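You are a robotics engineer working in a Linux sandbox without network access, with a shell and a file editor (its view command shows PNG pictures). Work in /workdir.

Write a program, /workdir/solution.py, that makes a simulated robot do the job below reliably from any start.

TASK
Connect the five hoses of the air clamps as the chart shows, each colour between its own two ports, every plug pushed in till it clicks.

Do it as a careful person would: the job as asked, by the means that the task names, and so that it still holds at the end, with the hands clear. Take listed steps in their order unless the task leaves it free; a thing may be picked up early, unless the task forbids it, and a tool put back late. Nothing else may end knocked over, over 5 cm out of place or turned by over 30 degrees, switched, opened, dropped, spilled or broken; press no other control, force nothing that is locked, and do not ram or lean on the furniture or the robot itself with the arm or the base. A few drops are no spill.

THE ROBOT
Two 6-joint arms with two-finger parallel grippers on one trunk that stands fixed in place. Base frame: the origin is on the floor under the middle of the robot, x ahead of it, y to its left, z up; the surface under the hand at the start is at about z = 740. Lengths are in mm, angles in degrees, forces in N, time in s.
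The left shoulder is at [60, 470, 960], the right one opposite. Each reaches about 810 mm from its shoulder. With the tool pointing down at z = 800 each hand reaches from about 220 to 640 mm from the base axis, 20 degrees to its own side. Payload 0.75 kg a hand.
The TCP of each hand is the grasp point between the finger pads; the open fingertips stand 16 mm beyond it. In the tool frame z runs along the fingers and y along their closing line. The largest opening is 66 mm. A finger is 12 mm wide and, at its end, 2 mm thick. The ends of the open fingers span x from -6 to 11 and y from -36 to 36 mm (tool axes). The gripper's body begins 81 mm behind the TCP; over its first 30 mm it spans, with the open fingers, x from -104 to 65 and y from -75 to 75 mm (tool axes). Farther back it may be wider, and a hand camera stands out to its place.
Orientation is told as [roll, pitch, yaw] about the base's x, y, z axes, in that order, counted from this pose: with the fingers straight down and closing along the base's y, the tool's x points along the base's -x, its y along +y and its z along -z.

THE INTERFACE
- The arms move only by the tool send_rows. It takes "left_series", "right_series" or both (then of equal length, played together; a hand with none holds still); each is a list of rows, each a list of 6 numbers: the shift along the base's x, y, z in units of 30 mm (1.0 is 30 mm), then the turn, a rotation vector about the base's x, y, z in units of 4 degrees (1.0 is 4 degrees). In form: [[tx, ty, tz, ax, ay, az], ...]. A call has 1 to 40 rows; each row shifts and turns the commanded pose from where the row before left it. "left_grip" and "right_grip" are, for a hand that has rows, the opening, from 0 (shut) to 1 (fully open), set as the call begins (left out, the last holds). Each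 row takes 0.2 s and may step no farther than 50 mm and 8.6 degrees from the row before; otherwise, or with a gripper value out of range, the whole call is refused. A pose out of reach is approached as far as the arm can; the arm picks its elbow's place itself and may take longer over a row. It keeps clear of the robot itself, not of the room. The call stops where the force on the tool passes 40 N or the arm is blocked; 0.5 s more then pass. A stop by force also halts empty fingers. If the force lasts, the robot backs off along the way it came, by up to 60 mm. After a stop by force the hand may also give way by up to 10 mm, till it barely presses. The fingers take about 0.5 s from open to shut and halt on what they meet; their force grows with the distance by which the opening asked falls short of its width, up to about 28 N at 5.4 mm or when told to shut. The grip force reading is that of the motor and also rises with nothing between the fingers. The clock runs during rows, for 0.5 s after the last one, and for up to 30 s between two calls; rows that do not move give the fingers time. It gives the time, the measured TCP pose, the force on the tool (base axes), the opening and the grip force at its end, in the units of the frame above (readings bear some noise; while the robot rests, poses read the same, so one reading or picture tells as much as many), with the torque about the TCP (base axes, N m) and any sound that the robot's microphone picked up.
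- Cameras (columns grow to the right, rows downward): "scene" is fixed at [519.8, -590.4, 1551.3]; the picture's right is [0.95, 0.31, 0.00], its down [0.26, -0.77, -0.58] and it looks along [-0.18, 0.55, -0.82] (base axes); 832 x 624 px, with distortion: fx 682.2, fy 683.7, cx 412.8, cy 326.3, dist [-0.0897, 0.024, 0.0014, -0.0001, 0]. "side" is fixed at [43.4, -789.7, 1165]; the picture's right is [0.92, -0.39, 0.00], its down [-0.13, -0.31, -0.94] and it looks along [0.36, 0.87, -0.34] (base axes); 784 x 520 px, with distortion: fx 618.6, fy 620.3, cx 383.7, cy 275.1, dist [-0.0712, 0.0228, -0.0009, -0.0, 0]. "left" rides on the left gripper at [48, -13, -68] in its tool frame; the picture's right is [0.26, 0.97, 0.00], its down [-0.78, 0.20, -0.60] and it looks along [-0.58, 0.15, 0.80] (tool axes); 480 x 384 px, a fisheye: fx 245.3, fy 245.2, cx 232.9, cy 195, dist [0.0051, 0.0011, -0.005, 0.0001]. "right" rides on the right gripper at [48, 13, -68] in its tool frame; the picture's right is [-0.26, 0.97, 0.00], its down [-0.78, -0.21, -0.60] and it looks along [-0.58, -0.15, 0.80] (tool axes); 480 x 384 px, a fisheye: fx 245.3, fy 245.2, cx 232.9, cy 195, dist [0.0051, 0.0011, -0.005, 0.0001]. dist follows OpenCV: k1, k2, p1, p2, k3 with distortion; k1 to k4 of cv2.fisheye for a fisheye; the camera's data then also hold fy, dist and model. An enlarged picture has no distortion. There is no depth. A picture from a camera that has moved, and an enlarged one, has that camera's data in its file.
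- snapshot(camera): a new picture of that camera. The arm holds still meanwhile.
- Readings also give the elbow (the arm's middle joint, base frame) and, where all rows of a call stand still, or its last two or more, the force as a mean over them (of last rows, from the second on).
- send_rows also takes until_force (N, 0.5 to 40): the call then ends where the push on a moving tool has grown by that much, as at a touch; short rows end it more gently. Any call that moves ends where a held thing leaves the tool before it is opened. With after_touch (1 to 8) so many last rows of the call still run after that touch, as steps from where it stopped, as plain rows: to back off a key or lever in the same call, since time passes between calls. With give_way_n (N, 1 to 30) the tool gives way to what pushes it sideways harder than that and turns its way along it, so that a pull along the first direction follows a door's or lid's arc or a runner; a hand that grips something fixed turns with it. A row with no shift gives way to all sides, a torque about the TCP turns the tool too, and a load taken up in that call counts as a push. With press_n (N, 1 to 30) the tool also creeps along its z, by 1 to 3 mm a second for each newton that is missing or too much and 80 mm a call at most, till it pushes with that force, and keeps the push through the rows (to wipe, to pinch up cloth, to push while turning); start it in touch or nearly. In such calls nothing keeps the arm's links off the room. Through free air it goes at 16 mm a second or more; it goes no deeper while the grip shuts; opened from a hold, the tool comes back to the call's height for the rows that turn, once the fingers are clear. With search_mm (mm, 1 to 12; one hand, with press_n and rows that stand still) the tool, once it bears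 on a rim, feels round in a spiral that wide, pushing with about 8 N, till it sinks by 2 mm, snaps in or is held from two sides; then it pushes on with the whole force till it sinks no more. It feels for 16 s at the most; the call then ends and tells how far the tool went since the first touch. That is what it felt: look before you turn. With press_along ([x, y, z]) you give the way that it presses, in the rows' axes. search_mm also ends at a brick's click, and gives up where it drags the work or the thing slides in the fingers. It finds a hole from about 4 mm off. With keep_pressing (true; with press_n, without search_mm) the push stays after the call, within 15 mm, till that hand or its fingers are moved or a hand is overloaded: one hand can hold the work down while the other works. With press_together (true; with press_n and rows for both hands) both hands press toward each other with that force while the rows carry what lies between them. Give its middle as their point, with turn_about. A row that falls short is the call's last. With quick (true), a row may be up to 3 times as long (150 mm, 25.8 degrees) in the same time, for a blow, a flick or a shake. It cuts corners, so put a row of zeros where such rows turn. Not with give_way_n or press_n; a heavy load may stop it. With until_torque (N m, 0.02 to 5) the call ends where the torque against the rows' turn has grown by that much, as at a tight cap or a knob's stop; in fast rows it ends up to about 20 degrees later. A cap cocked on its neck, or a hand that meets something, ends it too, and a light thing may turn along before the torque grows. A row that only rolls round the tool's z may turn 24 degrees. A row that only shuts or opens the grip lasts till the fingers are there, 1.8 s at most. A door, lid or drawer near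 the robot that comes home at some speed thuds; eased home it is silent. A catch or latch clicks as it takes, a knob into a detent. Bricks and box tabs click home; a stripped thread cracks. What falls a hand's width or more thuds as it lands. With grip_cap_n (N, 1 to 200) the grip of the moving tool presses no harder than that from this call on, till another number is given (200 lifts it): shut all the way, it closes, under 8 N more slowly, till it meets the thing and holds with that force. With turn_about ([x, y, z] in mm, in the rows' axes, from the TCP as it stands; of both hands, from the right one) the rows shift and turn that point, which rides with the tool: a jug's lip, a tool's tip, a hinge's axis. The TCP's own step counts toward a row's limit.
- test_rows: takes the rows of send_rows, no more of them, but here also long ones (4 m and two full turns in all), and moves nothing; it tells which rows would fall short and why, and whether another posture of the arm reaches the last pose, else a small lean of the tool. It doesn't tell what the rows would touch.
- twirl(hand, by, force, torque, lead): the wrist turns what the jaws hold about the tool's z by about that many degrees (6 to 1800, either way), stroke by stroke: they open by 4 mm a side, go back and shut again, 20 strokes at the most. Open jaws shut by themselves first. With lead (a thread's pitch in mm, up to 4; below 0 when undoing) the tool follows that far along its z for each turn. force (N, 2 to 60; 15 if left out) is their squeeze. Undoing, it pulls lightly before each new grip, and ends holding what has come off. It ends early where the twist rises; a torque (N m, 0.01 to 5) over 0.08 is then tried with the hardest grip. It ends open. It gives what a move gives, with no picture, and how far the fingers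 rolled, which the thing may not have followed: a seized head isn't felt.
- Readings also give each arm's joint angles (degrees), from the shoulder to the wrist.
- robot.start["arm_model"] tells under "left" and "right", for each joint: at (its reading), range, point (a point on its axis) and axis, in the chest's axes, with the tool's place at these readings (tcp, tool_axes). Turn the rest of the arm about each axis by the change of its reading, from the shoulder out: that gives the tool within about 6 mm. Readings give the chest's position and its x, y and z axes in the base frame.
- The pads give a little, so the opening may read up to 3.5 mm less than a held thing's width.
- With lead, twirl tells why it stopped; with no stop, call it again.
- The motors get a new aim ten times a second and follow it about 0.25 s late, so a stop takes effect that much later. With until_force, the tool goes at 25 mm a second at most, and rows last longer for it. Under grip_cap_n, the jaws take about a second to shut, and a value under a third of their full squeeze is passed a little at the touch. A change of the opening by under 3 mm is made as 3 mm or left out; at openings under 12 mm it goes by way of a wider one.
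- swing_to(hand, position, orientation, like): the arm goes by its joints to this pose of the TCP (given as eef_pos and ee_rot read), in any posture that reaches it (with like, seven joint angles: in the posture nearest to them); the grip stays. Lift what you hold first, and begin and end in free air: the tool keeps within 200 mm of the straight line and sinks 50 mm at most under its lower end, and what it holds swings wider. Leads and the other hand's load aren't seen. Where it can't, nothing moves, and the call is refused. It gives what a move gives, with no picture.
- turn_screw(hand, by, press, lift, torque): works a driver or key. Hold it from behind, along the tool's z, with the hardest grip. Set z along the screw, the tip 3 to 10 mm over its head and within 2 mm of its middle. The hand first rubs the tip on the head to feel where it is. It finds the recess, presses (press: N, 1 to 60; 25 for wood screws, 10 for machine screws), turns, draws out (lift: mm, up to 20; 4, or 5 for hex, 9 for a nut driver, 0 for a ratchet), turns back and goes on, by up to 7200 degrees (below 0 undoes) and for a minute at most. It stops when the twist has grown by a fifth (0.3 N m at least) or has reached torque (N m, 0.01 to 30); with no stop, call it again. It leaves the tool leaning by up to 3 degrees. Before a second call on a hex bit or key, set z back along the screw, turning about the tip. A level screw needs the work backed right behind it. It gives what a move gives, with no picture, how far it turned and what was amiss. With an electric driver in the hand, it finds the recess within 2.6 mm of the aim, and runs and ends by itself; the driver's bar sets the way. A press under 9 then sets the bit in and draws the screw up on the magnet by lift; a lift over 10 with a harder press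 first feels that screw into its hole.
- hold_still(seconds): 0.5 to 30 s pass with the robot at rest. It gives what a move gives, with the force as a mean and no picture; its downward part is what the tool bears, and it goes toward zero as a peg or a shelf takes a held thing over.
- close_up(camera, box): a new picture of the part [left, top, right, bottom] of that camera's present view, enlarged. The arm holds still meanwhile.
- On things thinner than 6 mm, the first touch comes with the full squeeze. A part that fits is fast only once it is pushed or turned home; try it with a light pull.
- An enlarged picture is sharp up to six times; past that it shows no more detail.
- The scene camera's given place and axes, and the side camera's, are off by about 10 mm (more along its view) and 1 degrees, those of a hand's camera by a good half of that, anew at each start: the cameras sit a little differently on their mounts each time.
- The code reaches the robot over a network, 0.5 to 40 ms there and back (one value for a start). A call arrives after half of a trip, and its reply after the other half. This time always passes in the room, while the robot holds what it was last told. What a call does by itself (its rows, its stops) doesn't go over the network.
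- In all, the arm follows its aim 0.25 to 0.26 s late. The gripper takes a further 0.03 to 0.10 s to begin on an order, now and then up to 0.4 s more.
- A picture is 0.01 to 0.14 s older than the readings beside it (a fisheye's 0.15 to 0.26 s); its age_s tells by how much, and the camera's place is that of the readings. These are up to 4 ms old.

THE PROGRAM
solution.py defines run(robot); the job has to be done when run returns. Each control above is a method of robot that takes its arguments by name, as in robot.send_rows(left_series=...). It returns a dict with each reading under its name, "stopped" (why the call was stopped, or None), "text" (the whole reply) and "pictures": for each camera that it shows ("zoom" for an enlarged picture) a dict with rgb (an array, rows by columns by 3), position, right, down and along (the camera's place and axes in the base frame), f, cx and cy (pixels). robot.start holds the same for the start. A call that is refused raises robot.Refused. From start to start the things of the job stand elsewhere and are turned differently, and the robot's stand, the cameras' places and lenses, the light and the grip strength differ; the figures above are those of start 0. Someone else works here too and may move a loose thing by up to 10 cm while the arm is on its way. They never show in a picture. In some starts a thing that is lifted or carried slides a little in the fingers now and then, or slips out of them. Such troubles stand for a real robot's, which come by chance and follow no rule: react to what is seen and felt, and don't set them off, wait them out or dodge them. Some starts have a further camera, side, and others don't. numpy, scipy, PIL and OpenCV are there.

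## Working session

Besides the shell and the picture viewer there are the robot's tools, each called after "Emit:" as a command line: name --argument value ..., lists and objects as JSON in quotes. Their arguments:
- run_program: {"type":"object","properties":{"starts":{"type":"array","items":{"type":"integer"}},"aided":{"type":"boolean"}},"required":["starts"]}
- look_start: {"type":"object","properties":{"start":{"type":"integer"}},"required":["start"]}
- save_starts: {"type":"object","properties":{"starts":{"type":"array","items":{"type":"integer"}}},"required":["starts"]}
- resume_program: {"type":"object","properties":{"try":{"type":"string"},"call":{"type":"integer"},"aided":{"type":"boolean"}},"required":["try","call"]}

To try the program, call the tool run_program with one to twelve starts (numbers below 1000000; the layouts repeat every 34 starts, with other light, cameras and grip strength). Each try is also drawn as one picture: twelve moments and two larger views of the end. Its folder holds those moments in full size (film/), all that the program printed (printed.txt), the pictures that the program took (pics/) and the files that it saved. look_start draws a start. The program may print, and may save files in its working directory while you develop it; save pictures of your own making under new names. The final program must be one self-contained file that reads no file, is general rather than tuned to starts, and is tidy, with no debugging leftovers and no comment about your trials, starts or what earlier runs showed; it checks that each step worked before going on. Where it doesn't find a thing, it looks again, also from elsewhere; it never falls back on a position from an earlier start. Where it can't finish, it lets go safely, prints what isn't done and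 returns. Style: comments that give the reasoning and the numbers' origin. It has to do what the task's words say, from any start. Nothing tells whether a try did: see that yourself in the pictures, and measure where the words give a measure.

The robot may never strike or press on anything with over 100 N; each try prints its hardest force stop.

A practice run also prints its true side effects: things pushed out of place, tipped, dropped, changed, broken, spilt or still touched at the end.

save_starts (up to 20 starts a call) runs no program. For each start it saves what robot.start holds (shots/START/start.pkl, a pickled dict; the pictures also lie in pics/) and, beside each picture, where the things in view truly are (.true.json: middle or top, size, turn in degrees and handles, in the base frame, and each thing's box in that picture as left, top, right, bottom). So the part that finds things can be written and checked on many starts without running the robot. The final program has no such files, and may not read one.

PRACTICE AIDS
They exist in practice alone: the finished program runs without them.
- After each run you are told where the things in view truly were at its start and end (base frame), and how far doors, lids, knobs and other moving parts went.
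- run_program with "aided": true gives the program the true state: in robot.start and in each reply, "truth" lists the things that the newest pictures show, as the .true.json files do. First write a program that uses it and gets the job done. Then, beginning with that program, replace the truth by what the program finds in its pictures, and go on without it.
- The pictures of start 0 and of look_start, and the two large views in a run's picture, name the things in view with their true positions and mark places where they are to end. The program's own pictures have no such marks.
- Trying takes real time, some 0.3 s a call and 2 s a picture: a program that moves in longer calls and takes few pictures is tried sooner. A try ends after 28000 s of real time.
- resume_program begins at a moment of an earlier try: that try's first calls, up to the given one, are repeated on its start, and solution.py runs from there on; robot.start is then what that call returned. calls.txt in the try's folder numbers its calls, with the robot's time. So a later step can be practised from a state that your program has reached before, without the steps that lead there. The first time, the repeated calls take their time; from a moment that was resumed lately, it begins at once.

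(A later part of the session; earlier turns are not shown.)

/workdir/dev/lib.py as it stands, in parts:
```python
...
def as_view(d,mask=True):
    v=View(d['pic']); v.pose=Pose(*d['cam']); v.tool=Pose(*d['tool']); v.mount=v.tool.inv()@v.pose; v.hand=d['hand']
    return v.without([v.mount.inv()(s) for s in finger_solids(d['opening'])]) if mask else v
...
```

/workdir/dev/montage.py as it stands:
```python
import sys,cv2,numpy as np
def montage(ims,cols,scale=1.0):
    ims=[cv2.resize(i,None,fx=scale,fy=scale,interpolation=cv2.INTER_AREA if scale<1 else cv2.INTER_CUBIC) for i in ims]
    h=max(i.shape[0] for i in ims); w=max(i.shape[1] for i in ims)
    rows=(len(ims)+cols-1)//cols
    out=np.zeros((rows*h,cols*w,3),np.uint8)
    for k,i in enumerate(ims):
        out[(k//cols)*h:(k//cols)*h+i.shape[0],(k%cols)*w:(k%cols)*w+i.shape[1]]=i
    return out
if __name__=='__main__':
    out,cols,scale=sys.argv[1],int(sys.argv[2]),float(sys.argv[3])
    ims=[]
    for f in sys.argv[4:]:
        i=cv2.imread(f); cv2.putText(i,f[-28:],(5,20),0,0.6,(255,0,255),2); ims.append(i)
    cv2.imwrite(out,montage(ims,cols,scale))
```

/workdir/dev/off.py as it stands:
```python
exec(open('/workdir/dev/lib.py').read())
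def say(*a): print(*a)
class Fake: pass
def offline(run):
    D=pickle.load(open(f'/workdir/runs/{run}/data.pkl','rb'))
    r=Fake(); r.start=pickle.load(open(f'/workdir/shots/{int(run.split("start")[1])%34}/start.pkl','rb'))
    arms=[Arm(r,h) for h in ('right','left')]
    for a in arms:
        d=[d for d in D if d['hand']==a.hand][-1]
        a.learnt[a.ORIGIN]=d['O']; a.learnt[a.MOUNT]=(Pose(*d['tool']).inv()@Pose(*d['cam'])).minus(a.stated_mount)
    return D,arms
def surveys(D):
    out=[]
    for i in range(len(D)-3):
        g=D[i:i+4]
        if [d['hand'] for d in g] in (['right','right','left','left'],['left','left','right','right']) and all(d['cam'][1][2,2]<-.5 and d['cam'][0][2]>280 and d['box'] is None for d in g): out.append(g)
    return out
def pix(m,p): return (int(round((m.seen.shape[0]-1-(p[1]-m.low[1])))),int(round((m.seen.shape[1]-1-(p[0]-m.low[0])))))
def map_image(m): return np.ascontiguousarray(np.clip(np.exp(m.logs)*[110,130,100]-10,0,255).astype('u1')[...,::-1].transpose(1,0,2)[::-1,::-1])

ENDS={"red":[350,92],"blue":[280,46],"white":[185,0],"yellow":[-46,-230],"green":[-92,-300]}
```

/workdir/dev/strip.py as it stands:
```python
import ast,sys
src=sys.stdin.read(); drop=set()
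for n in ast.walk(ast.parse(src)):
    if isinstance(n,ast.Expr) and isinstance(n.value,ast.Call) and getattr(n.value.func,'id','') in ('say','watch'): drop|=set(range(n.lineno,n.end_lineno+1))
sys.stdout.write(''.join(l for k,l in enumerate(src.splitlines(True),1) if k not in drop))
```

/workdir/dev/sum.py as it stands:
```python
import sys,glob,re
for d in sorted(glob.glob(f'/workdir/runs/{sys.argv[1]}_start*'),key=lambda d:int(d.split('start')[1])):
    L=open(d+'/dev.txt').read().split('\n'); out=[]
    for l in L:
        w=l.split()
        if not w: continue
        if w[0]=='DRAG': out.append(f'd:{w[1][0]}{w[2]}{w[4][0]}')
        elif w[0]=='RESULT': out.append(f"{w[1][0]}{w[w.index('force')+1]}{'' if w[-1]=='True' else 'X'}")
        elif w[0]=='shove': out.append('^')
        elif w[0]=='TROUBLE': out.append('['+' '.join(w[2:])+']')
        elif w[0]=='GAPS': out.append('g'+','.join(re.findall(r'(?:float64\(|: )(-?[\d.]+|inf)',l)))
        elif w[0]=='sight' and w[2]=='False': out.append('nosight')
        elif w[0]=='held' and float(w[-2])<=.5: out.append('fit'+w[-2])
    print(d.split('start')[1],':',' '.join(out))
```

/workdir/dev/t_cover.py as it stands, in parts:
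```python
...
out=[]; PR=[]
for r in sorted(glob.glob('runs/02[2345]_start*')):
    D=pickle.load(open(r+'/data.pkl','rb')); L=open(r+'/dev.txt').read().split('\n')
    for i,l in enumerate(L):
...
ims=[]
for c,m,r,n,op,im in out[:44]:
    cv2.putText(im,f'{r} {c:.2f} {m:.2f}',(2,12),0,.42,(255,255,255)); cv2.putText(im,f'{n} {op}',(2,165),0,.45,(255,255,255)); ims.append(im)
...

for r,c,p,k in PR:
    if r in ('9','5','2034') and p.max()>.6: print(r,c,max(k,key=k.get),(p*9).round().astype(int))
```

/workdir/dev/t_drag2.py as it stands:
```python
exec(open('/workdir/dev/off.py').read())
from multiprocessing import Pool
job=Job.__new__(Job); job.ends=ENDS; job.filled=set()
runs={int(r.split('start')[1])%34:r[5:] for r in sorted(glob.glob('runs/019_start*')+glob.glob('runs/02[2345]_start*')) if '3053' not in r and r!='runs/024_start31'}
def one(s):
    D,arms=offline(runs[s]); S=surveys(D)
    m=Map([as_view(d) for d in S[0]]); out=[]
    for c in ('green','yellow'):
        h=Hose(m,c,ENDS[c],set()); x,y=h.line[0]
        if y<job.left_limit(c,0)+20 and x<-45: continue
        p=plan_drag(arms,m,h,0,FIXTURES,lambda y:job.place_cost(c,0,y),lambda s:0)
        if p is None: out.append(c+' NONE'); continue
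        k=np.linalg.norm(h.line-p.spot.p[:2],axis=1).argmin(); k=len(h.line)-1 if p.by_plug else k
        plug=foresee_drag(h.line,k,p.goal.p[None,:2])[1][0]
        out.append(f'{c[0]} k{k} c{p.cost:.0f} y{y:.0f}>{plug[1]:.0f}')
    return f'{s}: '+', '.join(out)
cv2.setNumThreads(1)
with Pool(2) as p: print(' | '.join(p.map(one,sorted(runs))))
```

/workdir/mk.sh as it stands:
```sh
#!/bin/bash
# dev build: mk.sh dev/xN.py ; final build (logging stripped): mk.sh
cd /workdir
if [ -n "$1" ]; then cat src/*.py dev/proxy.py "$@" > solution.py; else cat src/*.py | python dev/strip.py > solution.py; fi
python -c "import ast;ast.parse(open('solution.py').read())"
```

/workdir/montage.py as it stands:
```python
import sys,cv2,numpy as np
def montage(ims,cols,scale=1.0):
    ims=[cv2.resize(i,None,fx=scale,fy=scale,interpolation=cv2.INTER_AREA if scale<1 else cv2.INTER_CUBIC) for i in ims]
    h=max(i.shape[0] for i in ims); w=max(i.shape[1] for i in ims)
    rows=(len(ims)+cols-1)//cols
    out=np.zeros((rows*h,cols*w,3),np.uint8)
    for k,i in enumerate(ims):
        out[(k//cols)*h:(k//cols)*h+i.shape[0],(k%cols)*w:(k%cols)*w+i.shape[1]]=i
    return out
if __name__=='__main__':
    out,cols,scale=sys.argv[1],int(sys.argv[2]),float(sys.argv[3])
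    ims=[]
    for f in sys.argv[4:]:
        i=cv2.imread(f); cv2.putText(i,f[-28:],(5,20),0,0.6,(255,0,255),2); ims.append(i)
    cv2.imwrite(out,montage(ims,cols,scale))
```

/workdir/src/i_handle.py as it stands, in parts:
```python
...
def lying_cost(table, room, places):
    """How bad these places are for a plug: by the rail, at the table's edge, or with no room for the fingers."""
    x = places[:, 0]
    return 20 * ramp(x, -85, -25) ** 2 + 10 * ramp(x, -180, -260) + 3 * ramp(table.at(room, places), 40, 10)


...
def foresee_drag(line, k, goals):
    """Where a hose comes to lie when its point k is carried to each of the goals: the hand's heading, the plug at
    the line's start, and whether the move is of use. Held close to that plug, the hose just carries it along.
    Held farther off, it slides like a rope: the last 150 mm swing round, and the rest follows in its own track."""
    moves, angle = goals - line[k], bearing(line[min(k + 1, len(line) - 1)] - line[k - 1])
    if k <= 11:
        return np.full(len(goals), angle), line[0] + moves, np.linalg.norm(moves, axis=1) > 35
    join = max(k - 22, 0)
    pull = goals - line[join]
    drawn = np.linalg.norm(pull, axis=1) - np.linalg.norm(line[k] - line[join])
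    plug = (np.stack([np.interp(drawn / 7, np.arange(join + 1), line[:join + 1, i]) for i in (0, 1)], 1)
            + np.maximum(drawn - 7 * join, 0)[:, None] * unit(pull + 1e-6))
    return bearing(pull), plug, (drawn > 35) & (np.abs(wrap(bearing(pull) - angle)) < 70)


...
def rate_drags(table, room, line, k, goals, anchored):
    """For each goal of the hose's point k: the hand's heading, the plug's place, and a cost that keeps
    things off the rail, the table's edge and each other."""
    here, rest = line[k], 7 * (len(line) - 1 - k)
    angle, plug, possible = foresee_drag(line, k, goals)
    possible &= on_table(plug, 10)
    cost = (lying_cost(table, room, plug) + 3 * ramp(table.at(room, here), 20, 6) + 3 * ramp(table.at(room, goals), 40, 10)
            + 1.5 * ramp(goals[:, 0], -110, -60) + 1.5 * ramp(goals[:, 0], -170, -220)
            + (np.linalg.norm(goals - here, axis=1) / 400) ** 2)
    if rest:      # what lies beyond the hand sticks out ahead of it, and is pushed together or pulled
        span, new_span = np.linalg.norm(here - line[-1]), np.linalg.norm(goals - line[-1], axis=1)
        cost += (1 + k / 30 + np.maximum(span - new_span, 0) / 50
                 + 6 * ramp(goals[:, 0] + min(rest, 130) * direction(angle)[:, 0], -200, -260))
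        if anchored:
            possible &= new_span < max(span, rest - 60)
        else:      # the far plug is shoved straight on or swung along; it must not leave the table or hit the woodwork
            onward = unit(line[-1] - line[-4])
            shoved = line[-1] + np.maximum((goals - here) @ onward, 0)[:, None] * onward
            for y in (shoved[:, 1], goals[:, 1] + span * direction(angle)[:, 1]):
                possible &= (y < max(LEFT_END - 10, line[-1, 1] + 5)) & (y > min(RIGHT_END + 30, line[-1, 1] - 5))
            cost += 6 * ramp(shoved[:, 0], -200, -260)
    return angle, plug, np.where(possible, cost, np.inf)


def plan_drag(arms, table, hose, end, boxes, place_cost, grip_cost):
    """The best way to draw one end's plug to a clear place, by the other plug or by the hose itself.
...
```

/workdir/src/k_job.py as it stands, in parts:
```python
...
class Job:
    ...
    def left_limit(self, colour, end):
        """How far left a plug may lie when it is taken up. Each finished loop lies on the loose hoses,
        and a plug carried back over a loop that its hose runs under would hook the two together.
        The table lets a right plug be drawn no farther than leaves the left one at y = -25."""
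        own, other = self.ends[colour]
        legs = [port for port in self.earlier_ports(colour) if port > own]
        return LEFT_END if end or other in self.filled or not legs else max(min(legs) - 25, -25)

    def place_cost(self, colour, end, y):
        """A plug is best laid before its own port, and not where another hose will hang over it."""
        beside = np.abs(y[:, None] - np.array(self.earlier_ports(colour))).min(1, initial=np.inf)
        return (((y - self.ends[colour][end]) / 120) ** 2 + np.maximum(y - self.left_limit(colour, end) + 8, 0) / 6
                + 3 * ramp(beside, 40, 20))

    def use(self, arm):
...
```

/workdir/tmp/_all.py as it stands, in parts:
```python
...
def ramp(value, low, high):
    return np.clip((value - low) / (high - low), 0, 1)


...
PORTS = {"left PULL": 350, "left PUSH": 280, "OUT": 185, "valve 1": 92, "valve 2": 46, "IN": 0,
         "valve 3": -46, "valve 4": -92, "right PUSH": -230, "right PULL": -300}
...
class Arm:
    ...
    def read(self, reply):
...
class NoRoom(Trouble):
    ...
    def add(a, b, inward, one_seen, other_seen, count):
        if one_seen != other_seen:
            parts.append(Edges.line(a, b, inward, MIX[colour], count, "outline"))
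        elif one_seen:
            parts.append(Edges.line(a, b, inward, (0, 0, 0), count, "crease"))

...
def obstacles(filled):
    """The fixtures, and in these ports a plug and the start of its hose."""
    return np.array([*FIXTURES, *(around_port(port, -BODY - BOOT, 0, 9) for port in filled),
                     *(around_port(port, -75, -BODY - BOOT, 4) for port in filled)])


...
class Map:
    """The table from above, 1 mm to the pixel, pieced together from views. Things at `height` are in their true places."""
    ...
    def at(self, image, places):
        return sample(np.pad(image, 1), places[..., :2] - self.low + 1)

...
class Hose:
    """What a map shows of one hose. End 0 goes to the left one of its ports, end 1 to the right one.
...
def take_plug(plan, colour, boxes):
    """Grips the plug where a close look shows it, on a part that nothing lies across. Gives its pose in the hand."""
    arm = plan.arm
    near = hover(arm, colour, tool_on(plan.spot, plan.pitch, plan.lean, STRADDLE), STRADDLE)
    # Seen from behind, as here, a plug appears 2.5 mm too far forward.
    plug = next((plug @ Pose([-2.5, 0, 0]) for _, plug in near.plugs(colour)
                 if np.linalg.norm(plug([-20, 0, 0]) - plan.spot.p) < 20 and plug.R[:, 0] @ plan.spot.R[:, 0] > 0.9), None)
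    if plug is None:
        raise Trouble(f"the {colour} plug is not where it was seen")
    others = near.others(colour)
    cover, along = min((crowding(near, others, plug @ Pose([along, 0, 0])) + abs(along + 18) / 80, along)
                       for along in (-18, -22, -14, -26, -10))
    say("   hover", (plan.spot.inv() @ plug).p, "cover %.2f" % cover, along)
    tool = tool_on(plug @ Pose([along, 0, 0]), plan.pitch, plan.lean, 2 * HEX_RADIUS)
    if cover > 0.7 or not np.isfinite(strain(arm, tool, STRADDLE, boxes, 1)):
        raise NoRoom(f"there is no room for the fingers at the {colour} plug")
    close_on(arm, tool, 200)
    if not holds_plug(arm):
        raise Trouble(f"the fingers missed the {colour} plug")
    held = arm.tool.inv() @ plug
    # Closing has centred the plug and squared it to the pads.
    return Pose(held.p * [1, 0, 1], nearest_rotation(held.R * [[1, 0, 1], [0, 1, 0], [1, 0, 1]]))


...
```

View /workdir/tmp/a.png

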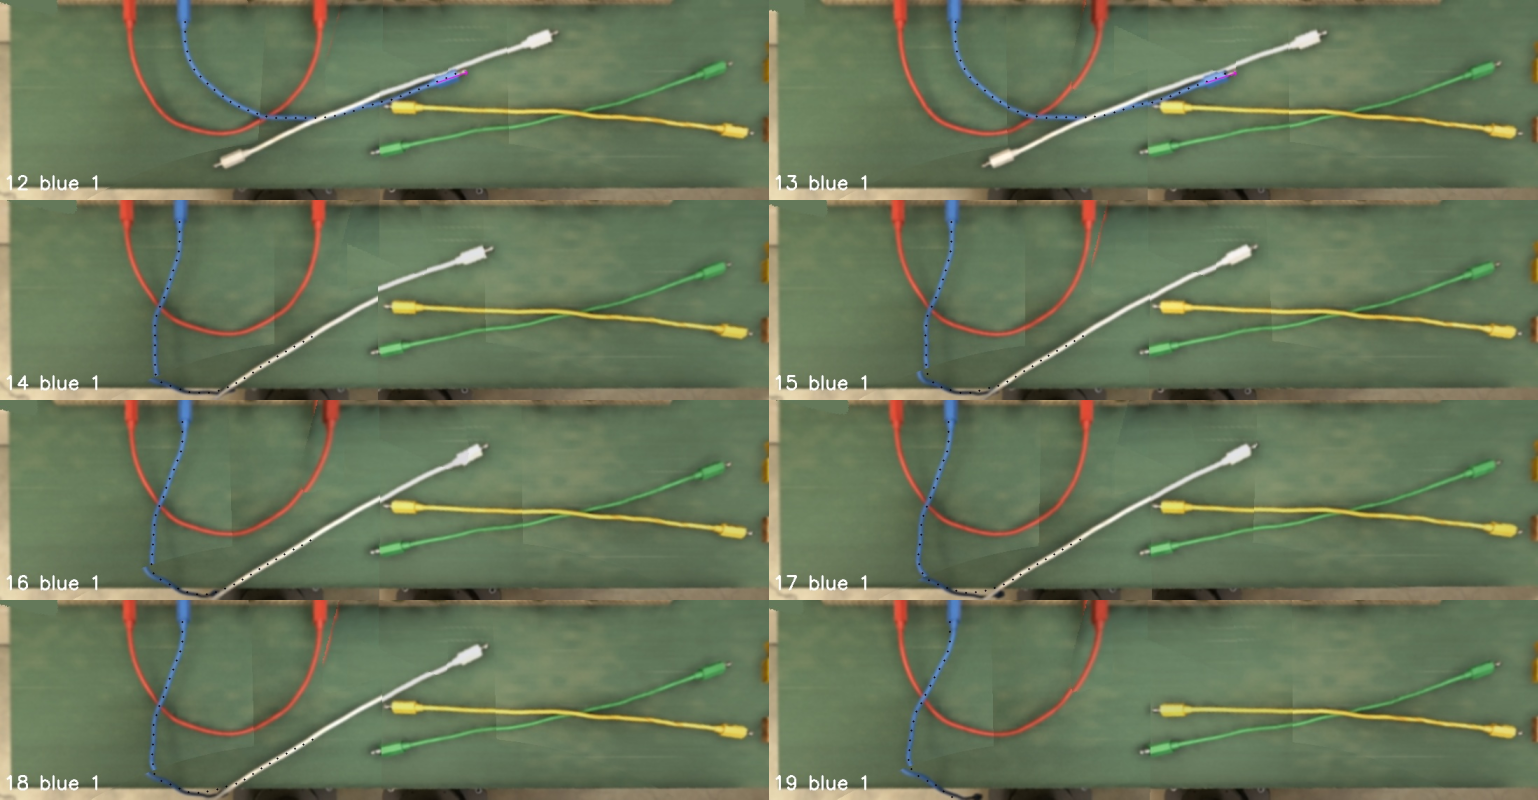

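```bash
cd /workdir && cat > dev/t_anch.py <<'E'
import glob,re,numpy as np,cv2,ast,sys
from montage import montage
ENDS={"red":[350,92],"blue":[280,46],"white":[185,0],"yellow":[-46,-230],"green":[-92,-300]}
ims=[]
for r in sorted(glob.glob('runs/'+sys.argv[1]+'_start*')):
    L=open(r+'/dev.txt').read().split('\n'); n=0
    for i,l in enumerate(L):
        w=l.split()
        if l.startswith('DRAG') and w[2]=='1':
            n+=1
            if n>2: break
            a,b=[np.array(x.split(),float) for x in re.findall(r'\[([^\]]*)\]',l)]
            m=int(L[i-1].split()[1]); nx=[x for x in L[i+1:] if x.startswith('MAP')][0]
            A=[cv2.imread(f'{r}/map{k:02d}.jpg') for k in (m,m+1)]
            px=lambda p:(int(543-p[1]),int(20-p[0]))
            cv2.arrowedLine(A[0],px(a),px(b),(255,0,255),3,tipLength=.1)
            y=ENDS[w[1]][0]; x0=max(0,543-y-130)
            im=np.vstack([x[:,x0:x0+620] if x[:,x0:x0+620].shape[1]==620 else x[:,-620:] for x in A]); cv2.putText(im,r[5:].replace('_start',' '),(300,40),0,1.2,(255,255,255),3)
            ims.append(cv2.resize(im,None,fx=.36,fy=.36,interpolation=cv2.INTER_AREA))
print(len(ims)); cv2.imwrite('tmp/a.png',montage(ims[:35],7))
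E
python dev/t_anch.py '02[2-6]'
```

```text
9
```

View /workdir/tmp/a.png

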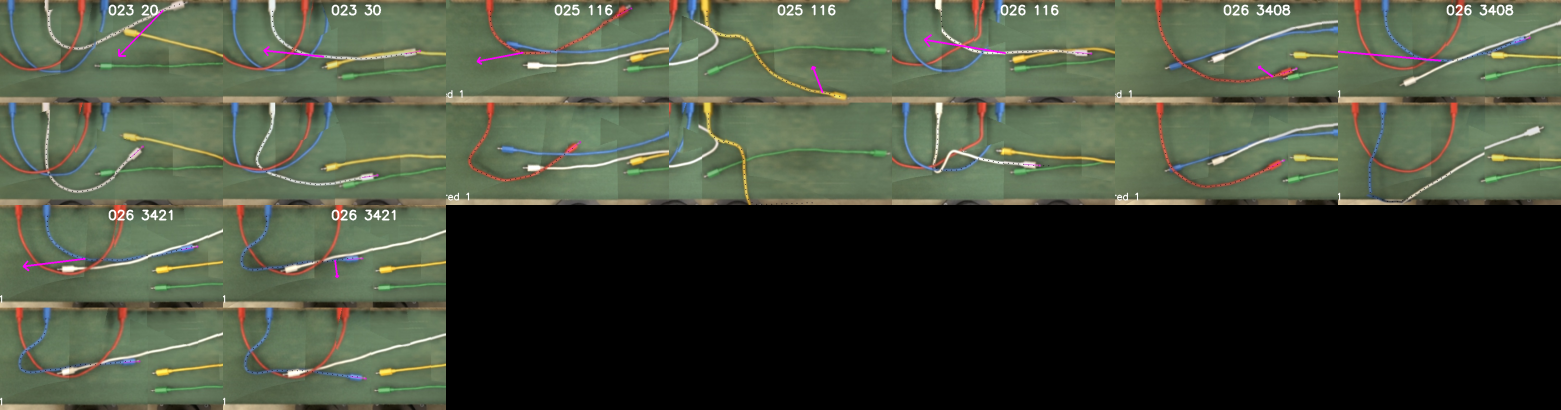

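```bash
cd /workdir && cat runs/019_*/dev.txt runs/02[2-6]_*/dev.txt | grep TROUBLE | sed 's/\(red\|blue\|white\|yellow\|green\) //' | sort | uniq -c | sort -rn; grep -l 'slipped' runs/*/dev.txt; grep -h -o 'stopped in row.*' runs/02[2-6]_*/dev.txt | sed 's/[0-9.-]\+/N/g; s/left\|right//' | cut -c1-110 | sort | uniq -c | sort -rn | head; python dev/sum.py 026 | sed 's/ g[-0-9.]*,[-0-9.]*//g; s/is no room for the fingers at the/NR/g' | cut -c1-230
```

```text
     40 TROUBLE the hose was not found
     38 TROUBLE the fingers missed the hose
     37 TROUBLE the hose caught on something
     34 TROUBLE the hose is not where it was seen
     17 TROUBLE the plug is not where it was seen
     12 TROUBLE there is no room for the fingers at the plug
      9 TROUBLE the hose cannot be reached
      7 TROUBLE the fingers missed the plug
      4 TROUBLE the plug did not go in
      4 TROUBLE the hose slipped from the fingers
runs/019_start1/dev.txt
runs/019_start12/dev.txt
runs/019_start3/dev.txt
runs/023_start26/dev.txt
     57 stopped in row N ( hand): the force on the tool passed its limit at N N (the readings are from after the stop)
     22 stopped in row N ( hand): the arm was blocked; the commanded pose is now the measured one
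      1 stopped in row N ( hand): the arm was blocked (hand on something outside); the commanded pose is now the measu
116 : d:g0p d:y0p d:w0h d:b0h l16 l16 l16 l8X l16 d:w0h l20 [NR white plug] d:w1h l18 d:y0p r18 r22 ^ r16 r8X r8X r26
3053 : d:g0p d:y0p d:w0h d:b0p ^ l20 l20 l16 r18 [NR white plug] d:w0h l16 r16 r16 r18 r16 r20
3400 : d:g0p d:y0p d:y0h d:w0h d:b0p l18 l18 l16 ^ r16 l20 ^ r18 r16 r20 ^ r20 r18
3402 : d:g0p d:y0p d:b0h l16 l16 l16 ^ r20 l18 r16 r16 r18 r16 r16
3404 : d:g0p d:y0p d:w0h d:b0h l16 l16 l16 l18 l16 [white plug did not go in] l18 ^ r16 r16 ^ r16X g1.5 r16 g0.0 r16
3407 : 
3408 : d:g0p d:y0p d:b0h l8X l18 [NR red plug] d:r1h l16 l20 [NR blue plug] d:b1h d:b1h [fingers missed the blue hose] d:b1h [hose caught on something] d:b1h [fingers missed the blue hose] d:b1h [fingers missed the blue hose] d:b1
3410 : d:g0p d:y0p d:b0h l20 l18 l16 l16 l16 r20 r20 r24 d:g0p r24 r16
3411 : d:g0p d:y0p d:w0p l16 ^ r16 [NR blue plug] d:b0h l18 r8X r18 l22 r16 d:y0p r16 r16 r18 r18
3415 : d:g0p d:y0p d:b0h l16 l16 l24 r18 l16 r16 r18 r20 r16 r16
3421 : d:g0p d:y0p d:w0h d:b0p l16 l16 l20 [NR blue plug] d:b1h [NR blue plug] d:b1h r22 [NR white plug] d:w0h l16 r16 r20 r16 nosight r16 r16
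3431 : d:g0p d:y0p d:w0h d:b0h l16 l16 l16 r18 [white plug is not where it was seen] [white plug is not where it was seen] d:w0p l18 r18 r8X r18 r8X r16 r16 r16
```

```bash
cd /workdir && grep -n "INKS\b" src/c_shapes.py | head -5 && python - <<'E'
s=open('dev/t_cover.py').read()
s=s.replace("runs/02[2345]_start*","runs/026_start*").replace("out[:44]","out[:22]")
s=s[:s.index("\nfor r,c,p,k in PR")]
open('dev/t_cover.py','w').write(s)
E
python dev/t_cover.py
```

```text
73:INKS = {"red": (0.65, -0.05), "blue": (-0.27, 0.38), "yellow": (0.1, -0.63), "green": (-0.39, -0.3)}
87:    inks = np.array(list(INKS))[(tint[spots] @ unit(np.array(list(INKS.values()))).T).argmax(1)]
89:    ends = {colour: [y for y, ink in zip(PORTS.values(), inks) if ink == colour] for colour in (*INKS, "white")}
146
27
```

View /workdir/tmp/a.png

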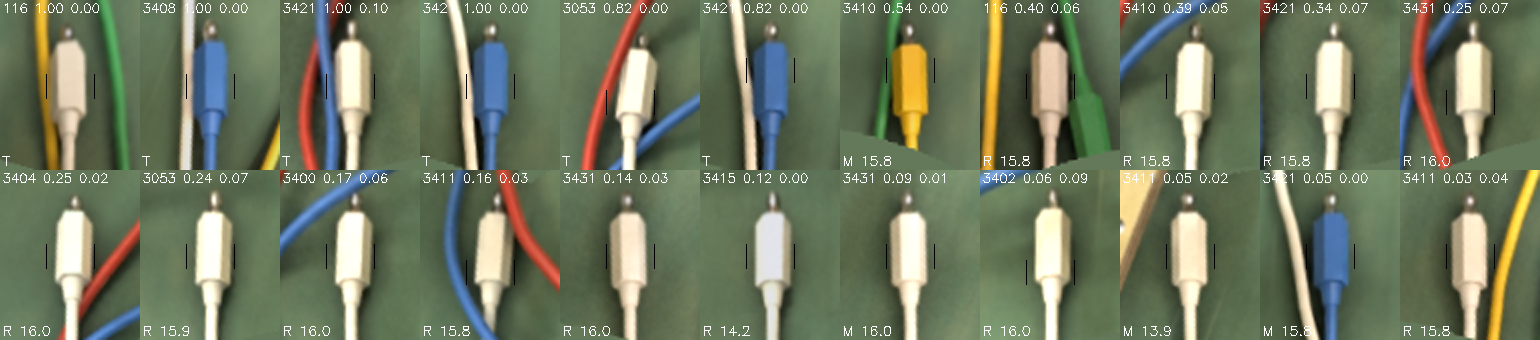

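```bash
cd /workdir && python - <<'E'
s=open('src/i_handle.py').read()
s=s.replace('''    x = places[:, 0]
    return 20 * ramp(x, -85, -25) ** 2 + 10 * ramp(x, -180, -260) + 3 * ramp(table.at(room, places), 40, 10)
''','''    x, free = places[:, 0], table.at(room, places)
    return 20 * ramp(x, -85, -25) ** 2 + 10 * ramp(x, -180, -260) + 3 * ramp(free, 40, 10) + 4 * ramp(free, 22, 14)
''')
s=s.replace("    if k <= 11:\n","    if k <= 15:\n")
s=s.replace('''        if anchored:
            possible &= new_span < max(span, rest - 60)
''','''        if anchored:
            # The bent hose is a spring that only the friction of its far part holds. With its plug drawn
            # to less than 300 mm beside the port, it could straighten and sweep over the table's edge.
            beside = min(abs(line[0, 1] - line[-1, 1]) - 20, 300)
            possible &= (new_span < max(span, rest - 60)) & (np.abs(plug[:, 1] - line[-1, 1]) > beside)
''')
open('src/i_handle.py','w').write(s)
s=open('src/k_job.py').read()
s=s.replace('''        """A plug is best laid before its own port, and not where another hose will hang over it."""''','''        """A left plug is best laid before its own port, and no plug where another hose will hang over it."""''')
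s=s.replace('''(((y - self.ends[colour][end]) / 120) ** 2 + np.maximum''','''(((y - self.ends[colour][end]) / (300 if end else 120)) ** 2 + np.maximum''')
s=s.replace('''np.maximum(y - self.left_limit(colour, end) + 8, 0) / 6
                + 3 * ramp(beside, 40, 20))''','''3 * ramp(beside, 40, 20)
                + np.maximum(y - self.left_limit(colour, end) + 8, 0) / 6)''')
open('src/k_job.py','w').write(s)
E
cat > dev/t_drag3.py <<'E'
# replans the logged drags (RUN:LINE pattern) with the present code and draws them
exec(open('/workdir/dev/off.py').read())
import re
job=Job.__new__(Job); job.ends=ENDS; ims=[]
for run in sys.argv[2:]:
    D,arms=offline(run); S=surveys(D); L=open(f'runs/{run}/dev.txt').read().split('\n'); job.filled=set(); n=0
    for i,l in enumerate(L):
        w=l.split()
        if l.startswith('   RESULT') and w[-1]=='True': job.filled.add(int(round(float(l[l.index('[')+1:].split()[1])/1)))
        if l.startswith('DRAG') and re.search(sys.argv[1],L[i-2]+l) and n<2:
            n+=1; job.filled={min(PORTS.values(),key=lambda p:abs(p-f)) for f in job.filled}
            m=Map([as_view(d) for d in [g for g in S if g[0]['line']<=i][-1]]); c,end=w[1],int(w[2]); im=map_image(m)
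            h=Hose(m,c,ENDS[c],job.filled); p=plan_drag(arms,m,h,end,obstacles(job.filled),lambda y:job.place_cost(c,end,y),lambda s:0)
            if p:
                line=h.line[::-1] if end else h.line; k=np.linalg.norm(line-p.spot.p[:2],axis=1).argmin(); k=len(line)-1 if p.by_plug else k
                plug=foresee_drag(line,k,p.goal.p[None,:2])[1][0]
                cv2.arrowedLine(im,pix(m,p.spot.p),pix(m,p.goal.p),(255,0,255),3,tipLength=.15); cv2.circle(im,pix(m,plug),12,(0,0,0),3)
            cv2.putText(im,f'{run} {c} {end} '+(f'k{k} c{p.cost:.1f}' if p else 'NONE'),(5,270),0,1,(255,255,255),2); ims.append(cv2.resize(im,None,fx=.48,fy=.48,interpolation=cv2.INTER_AREA))
cv2.imwrite('tmp/a.png',montage(ims,3))
E
python dev/t_drag3.py 'DRAG \w+ 1|no room' 023_start20 023_start30 025_start116 026_start116 026_start3408 026_start3421 026_start3053 026_start3411; python dev/t_drag2.py | tr '|' '\n' | grep -c NONE
```

```text
0
```

View /workdir/tmp/a.png

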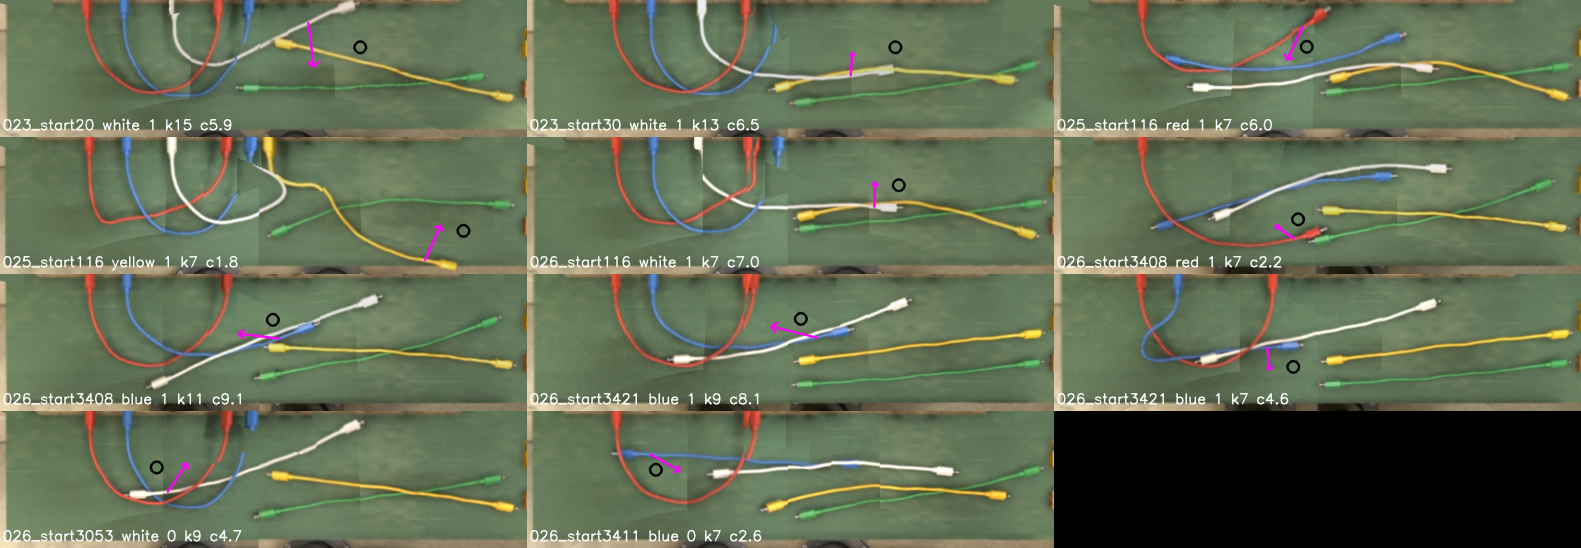

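```bash
cd /workdir && ./mk.sh dev/x9.py && echo ok
```

```text
ok
```

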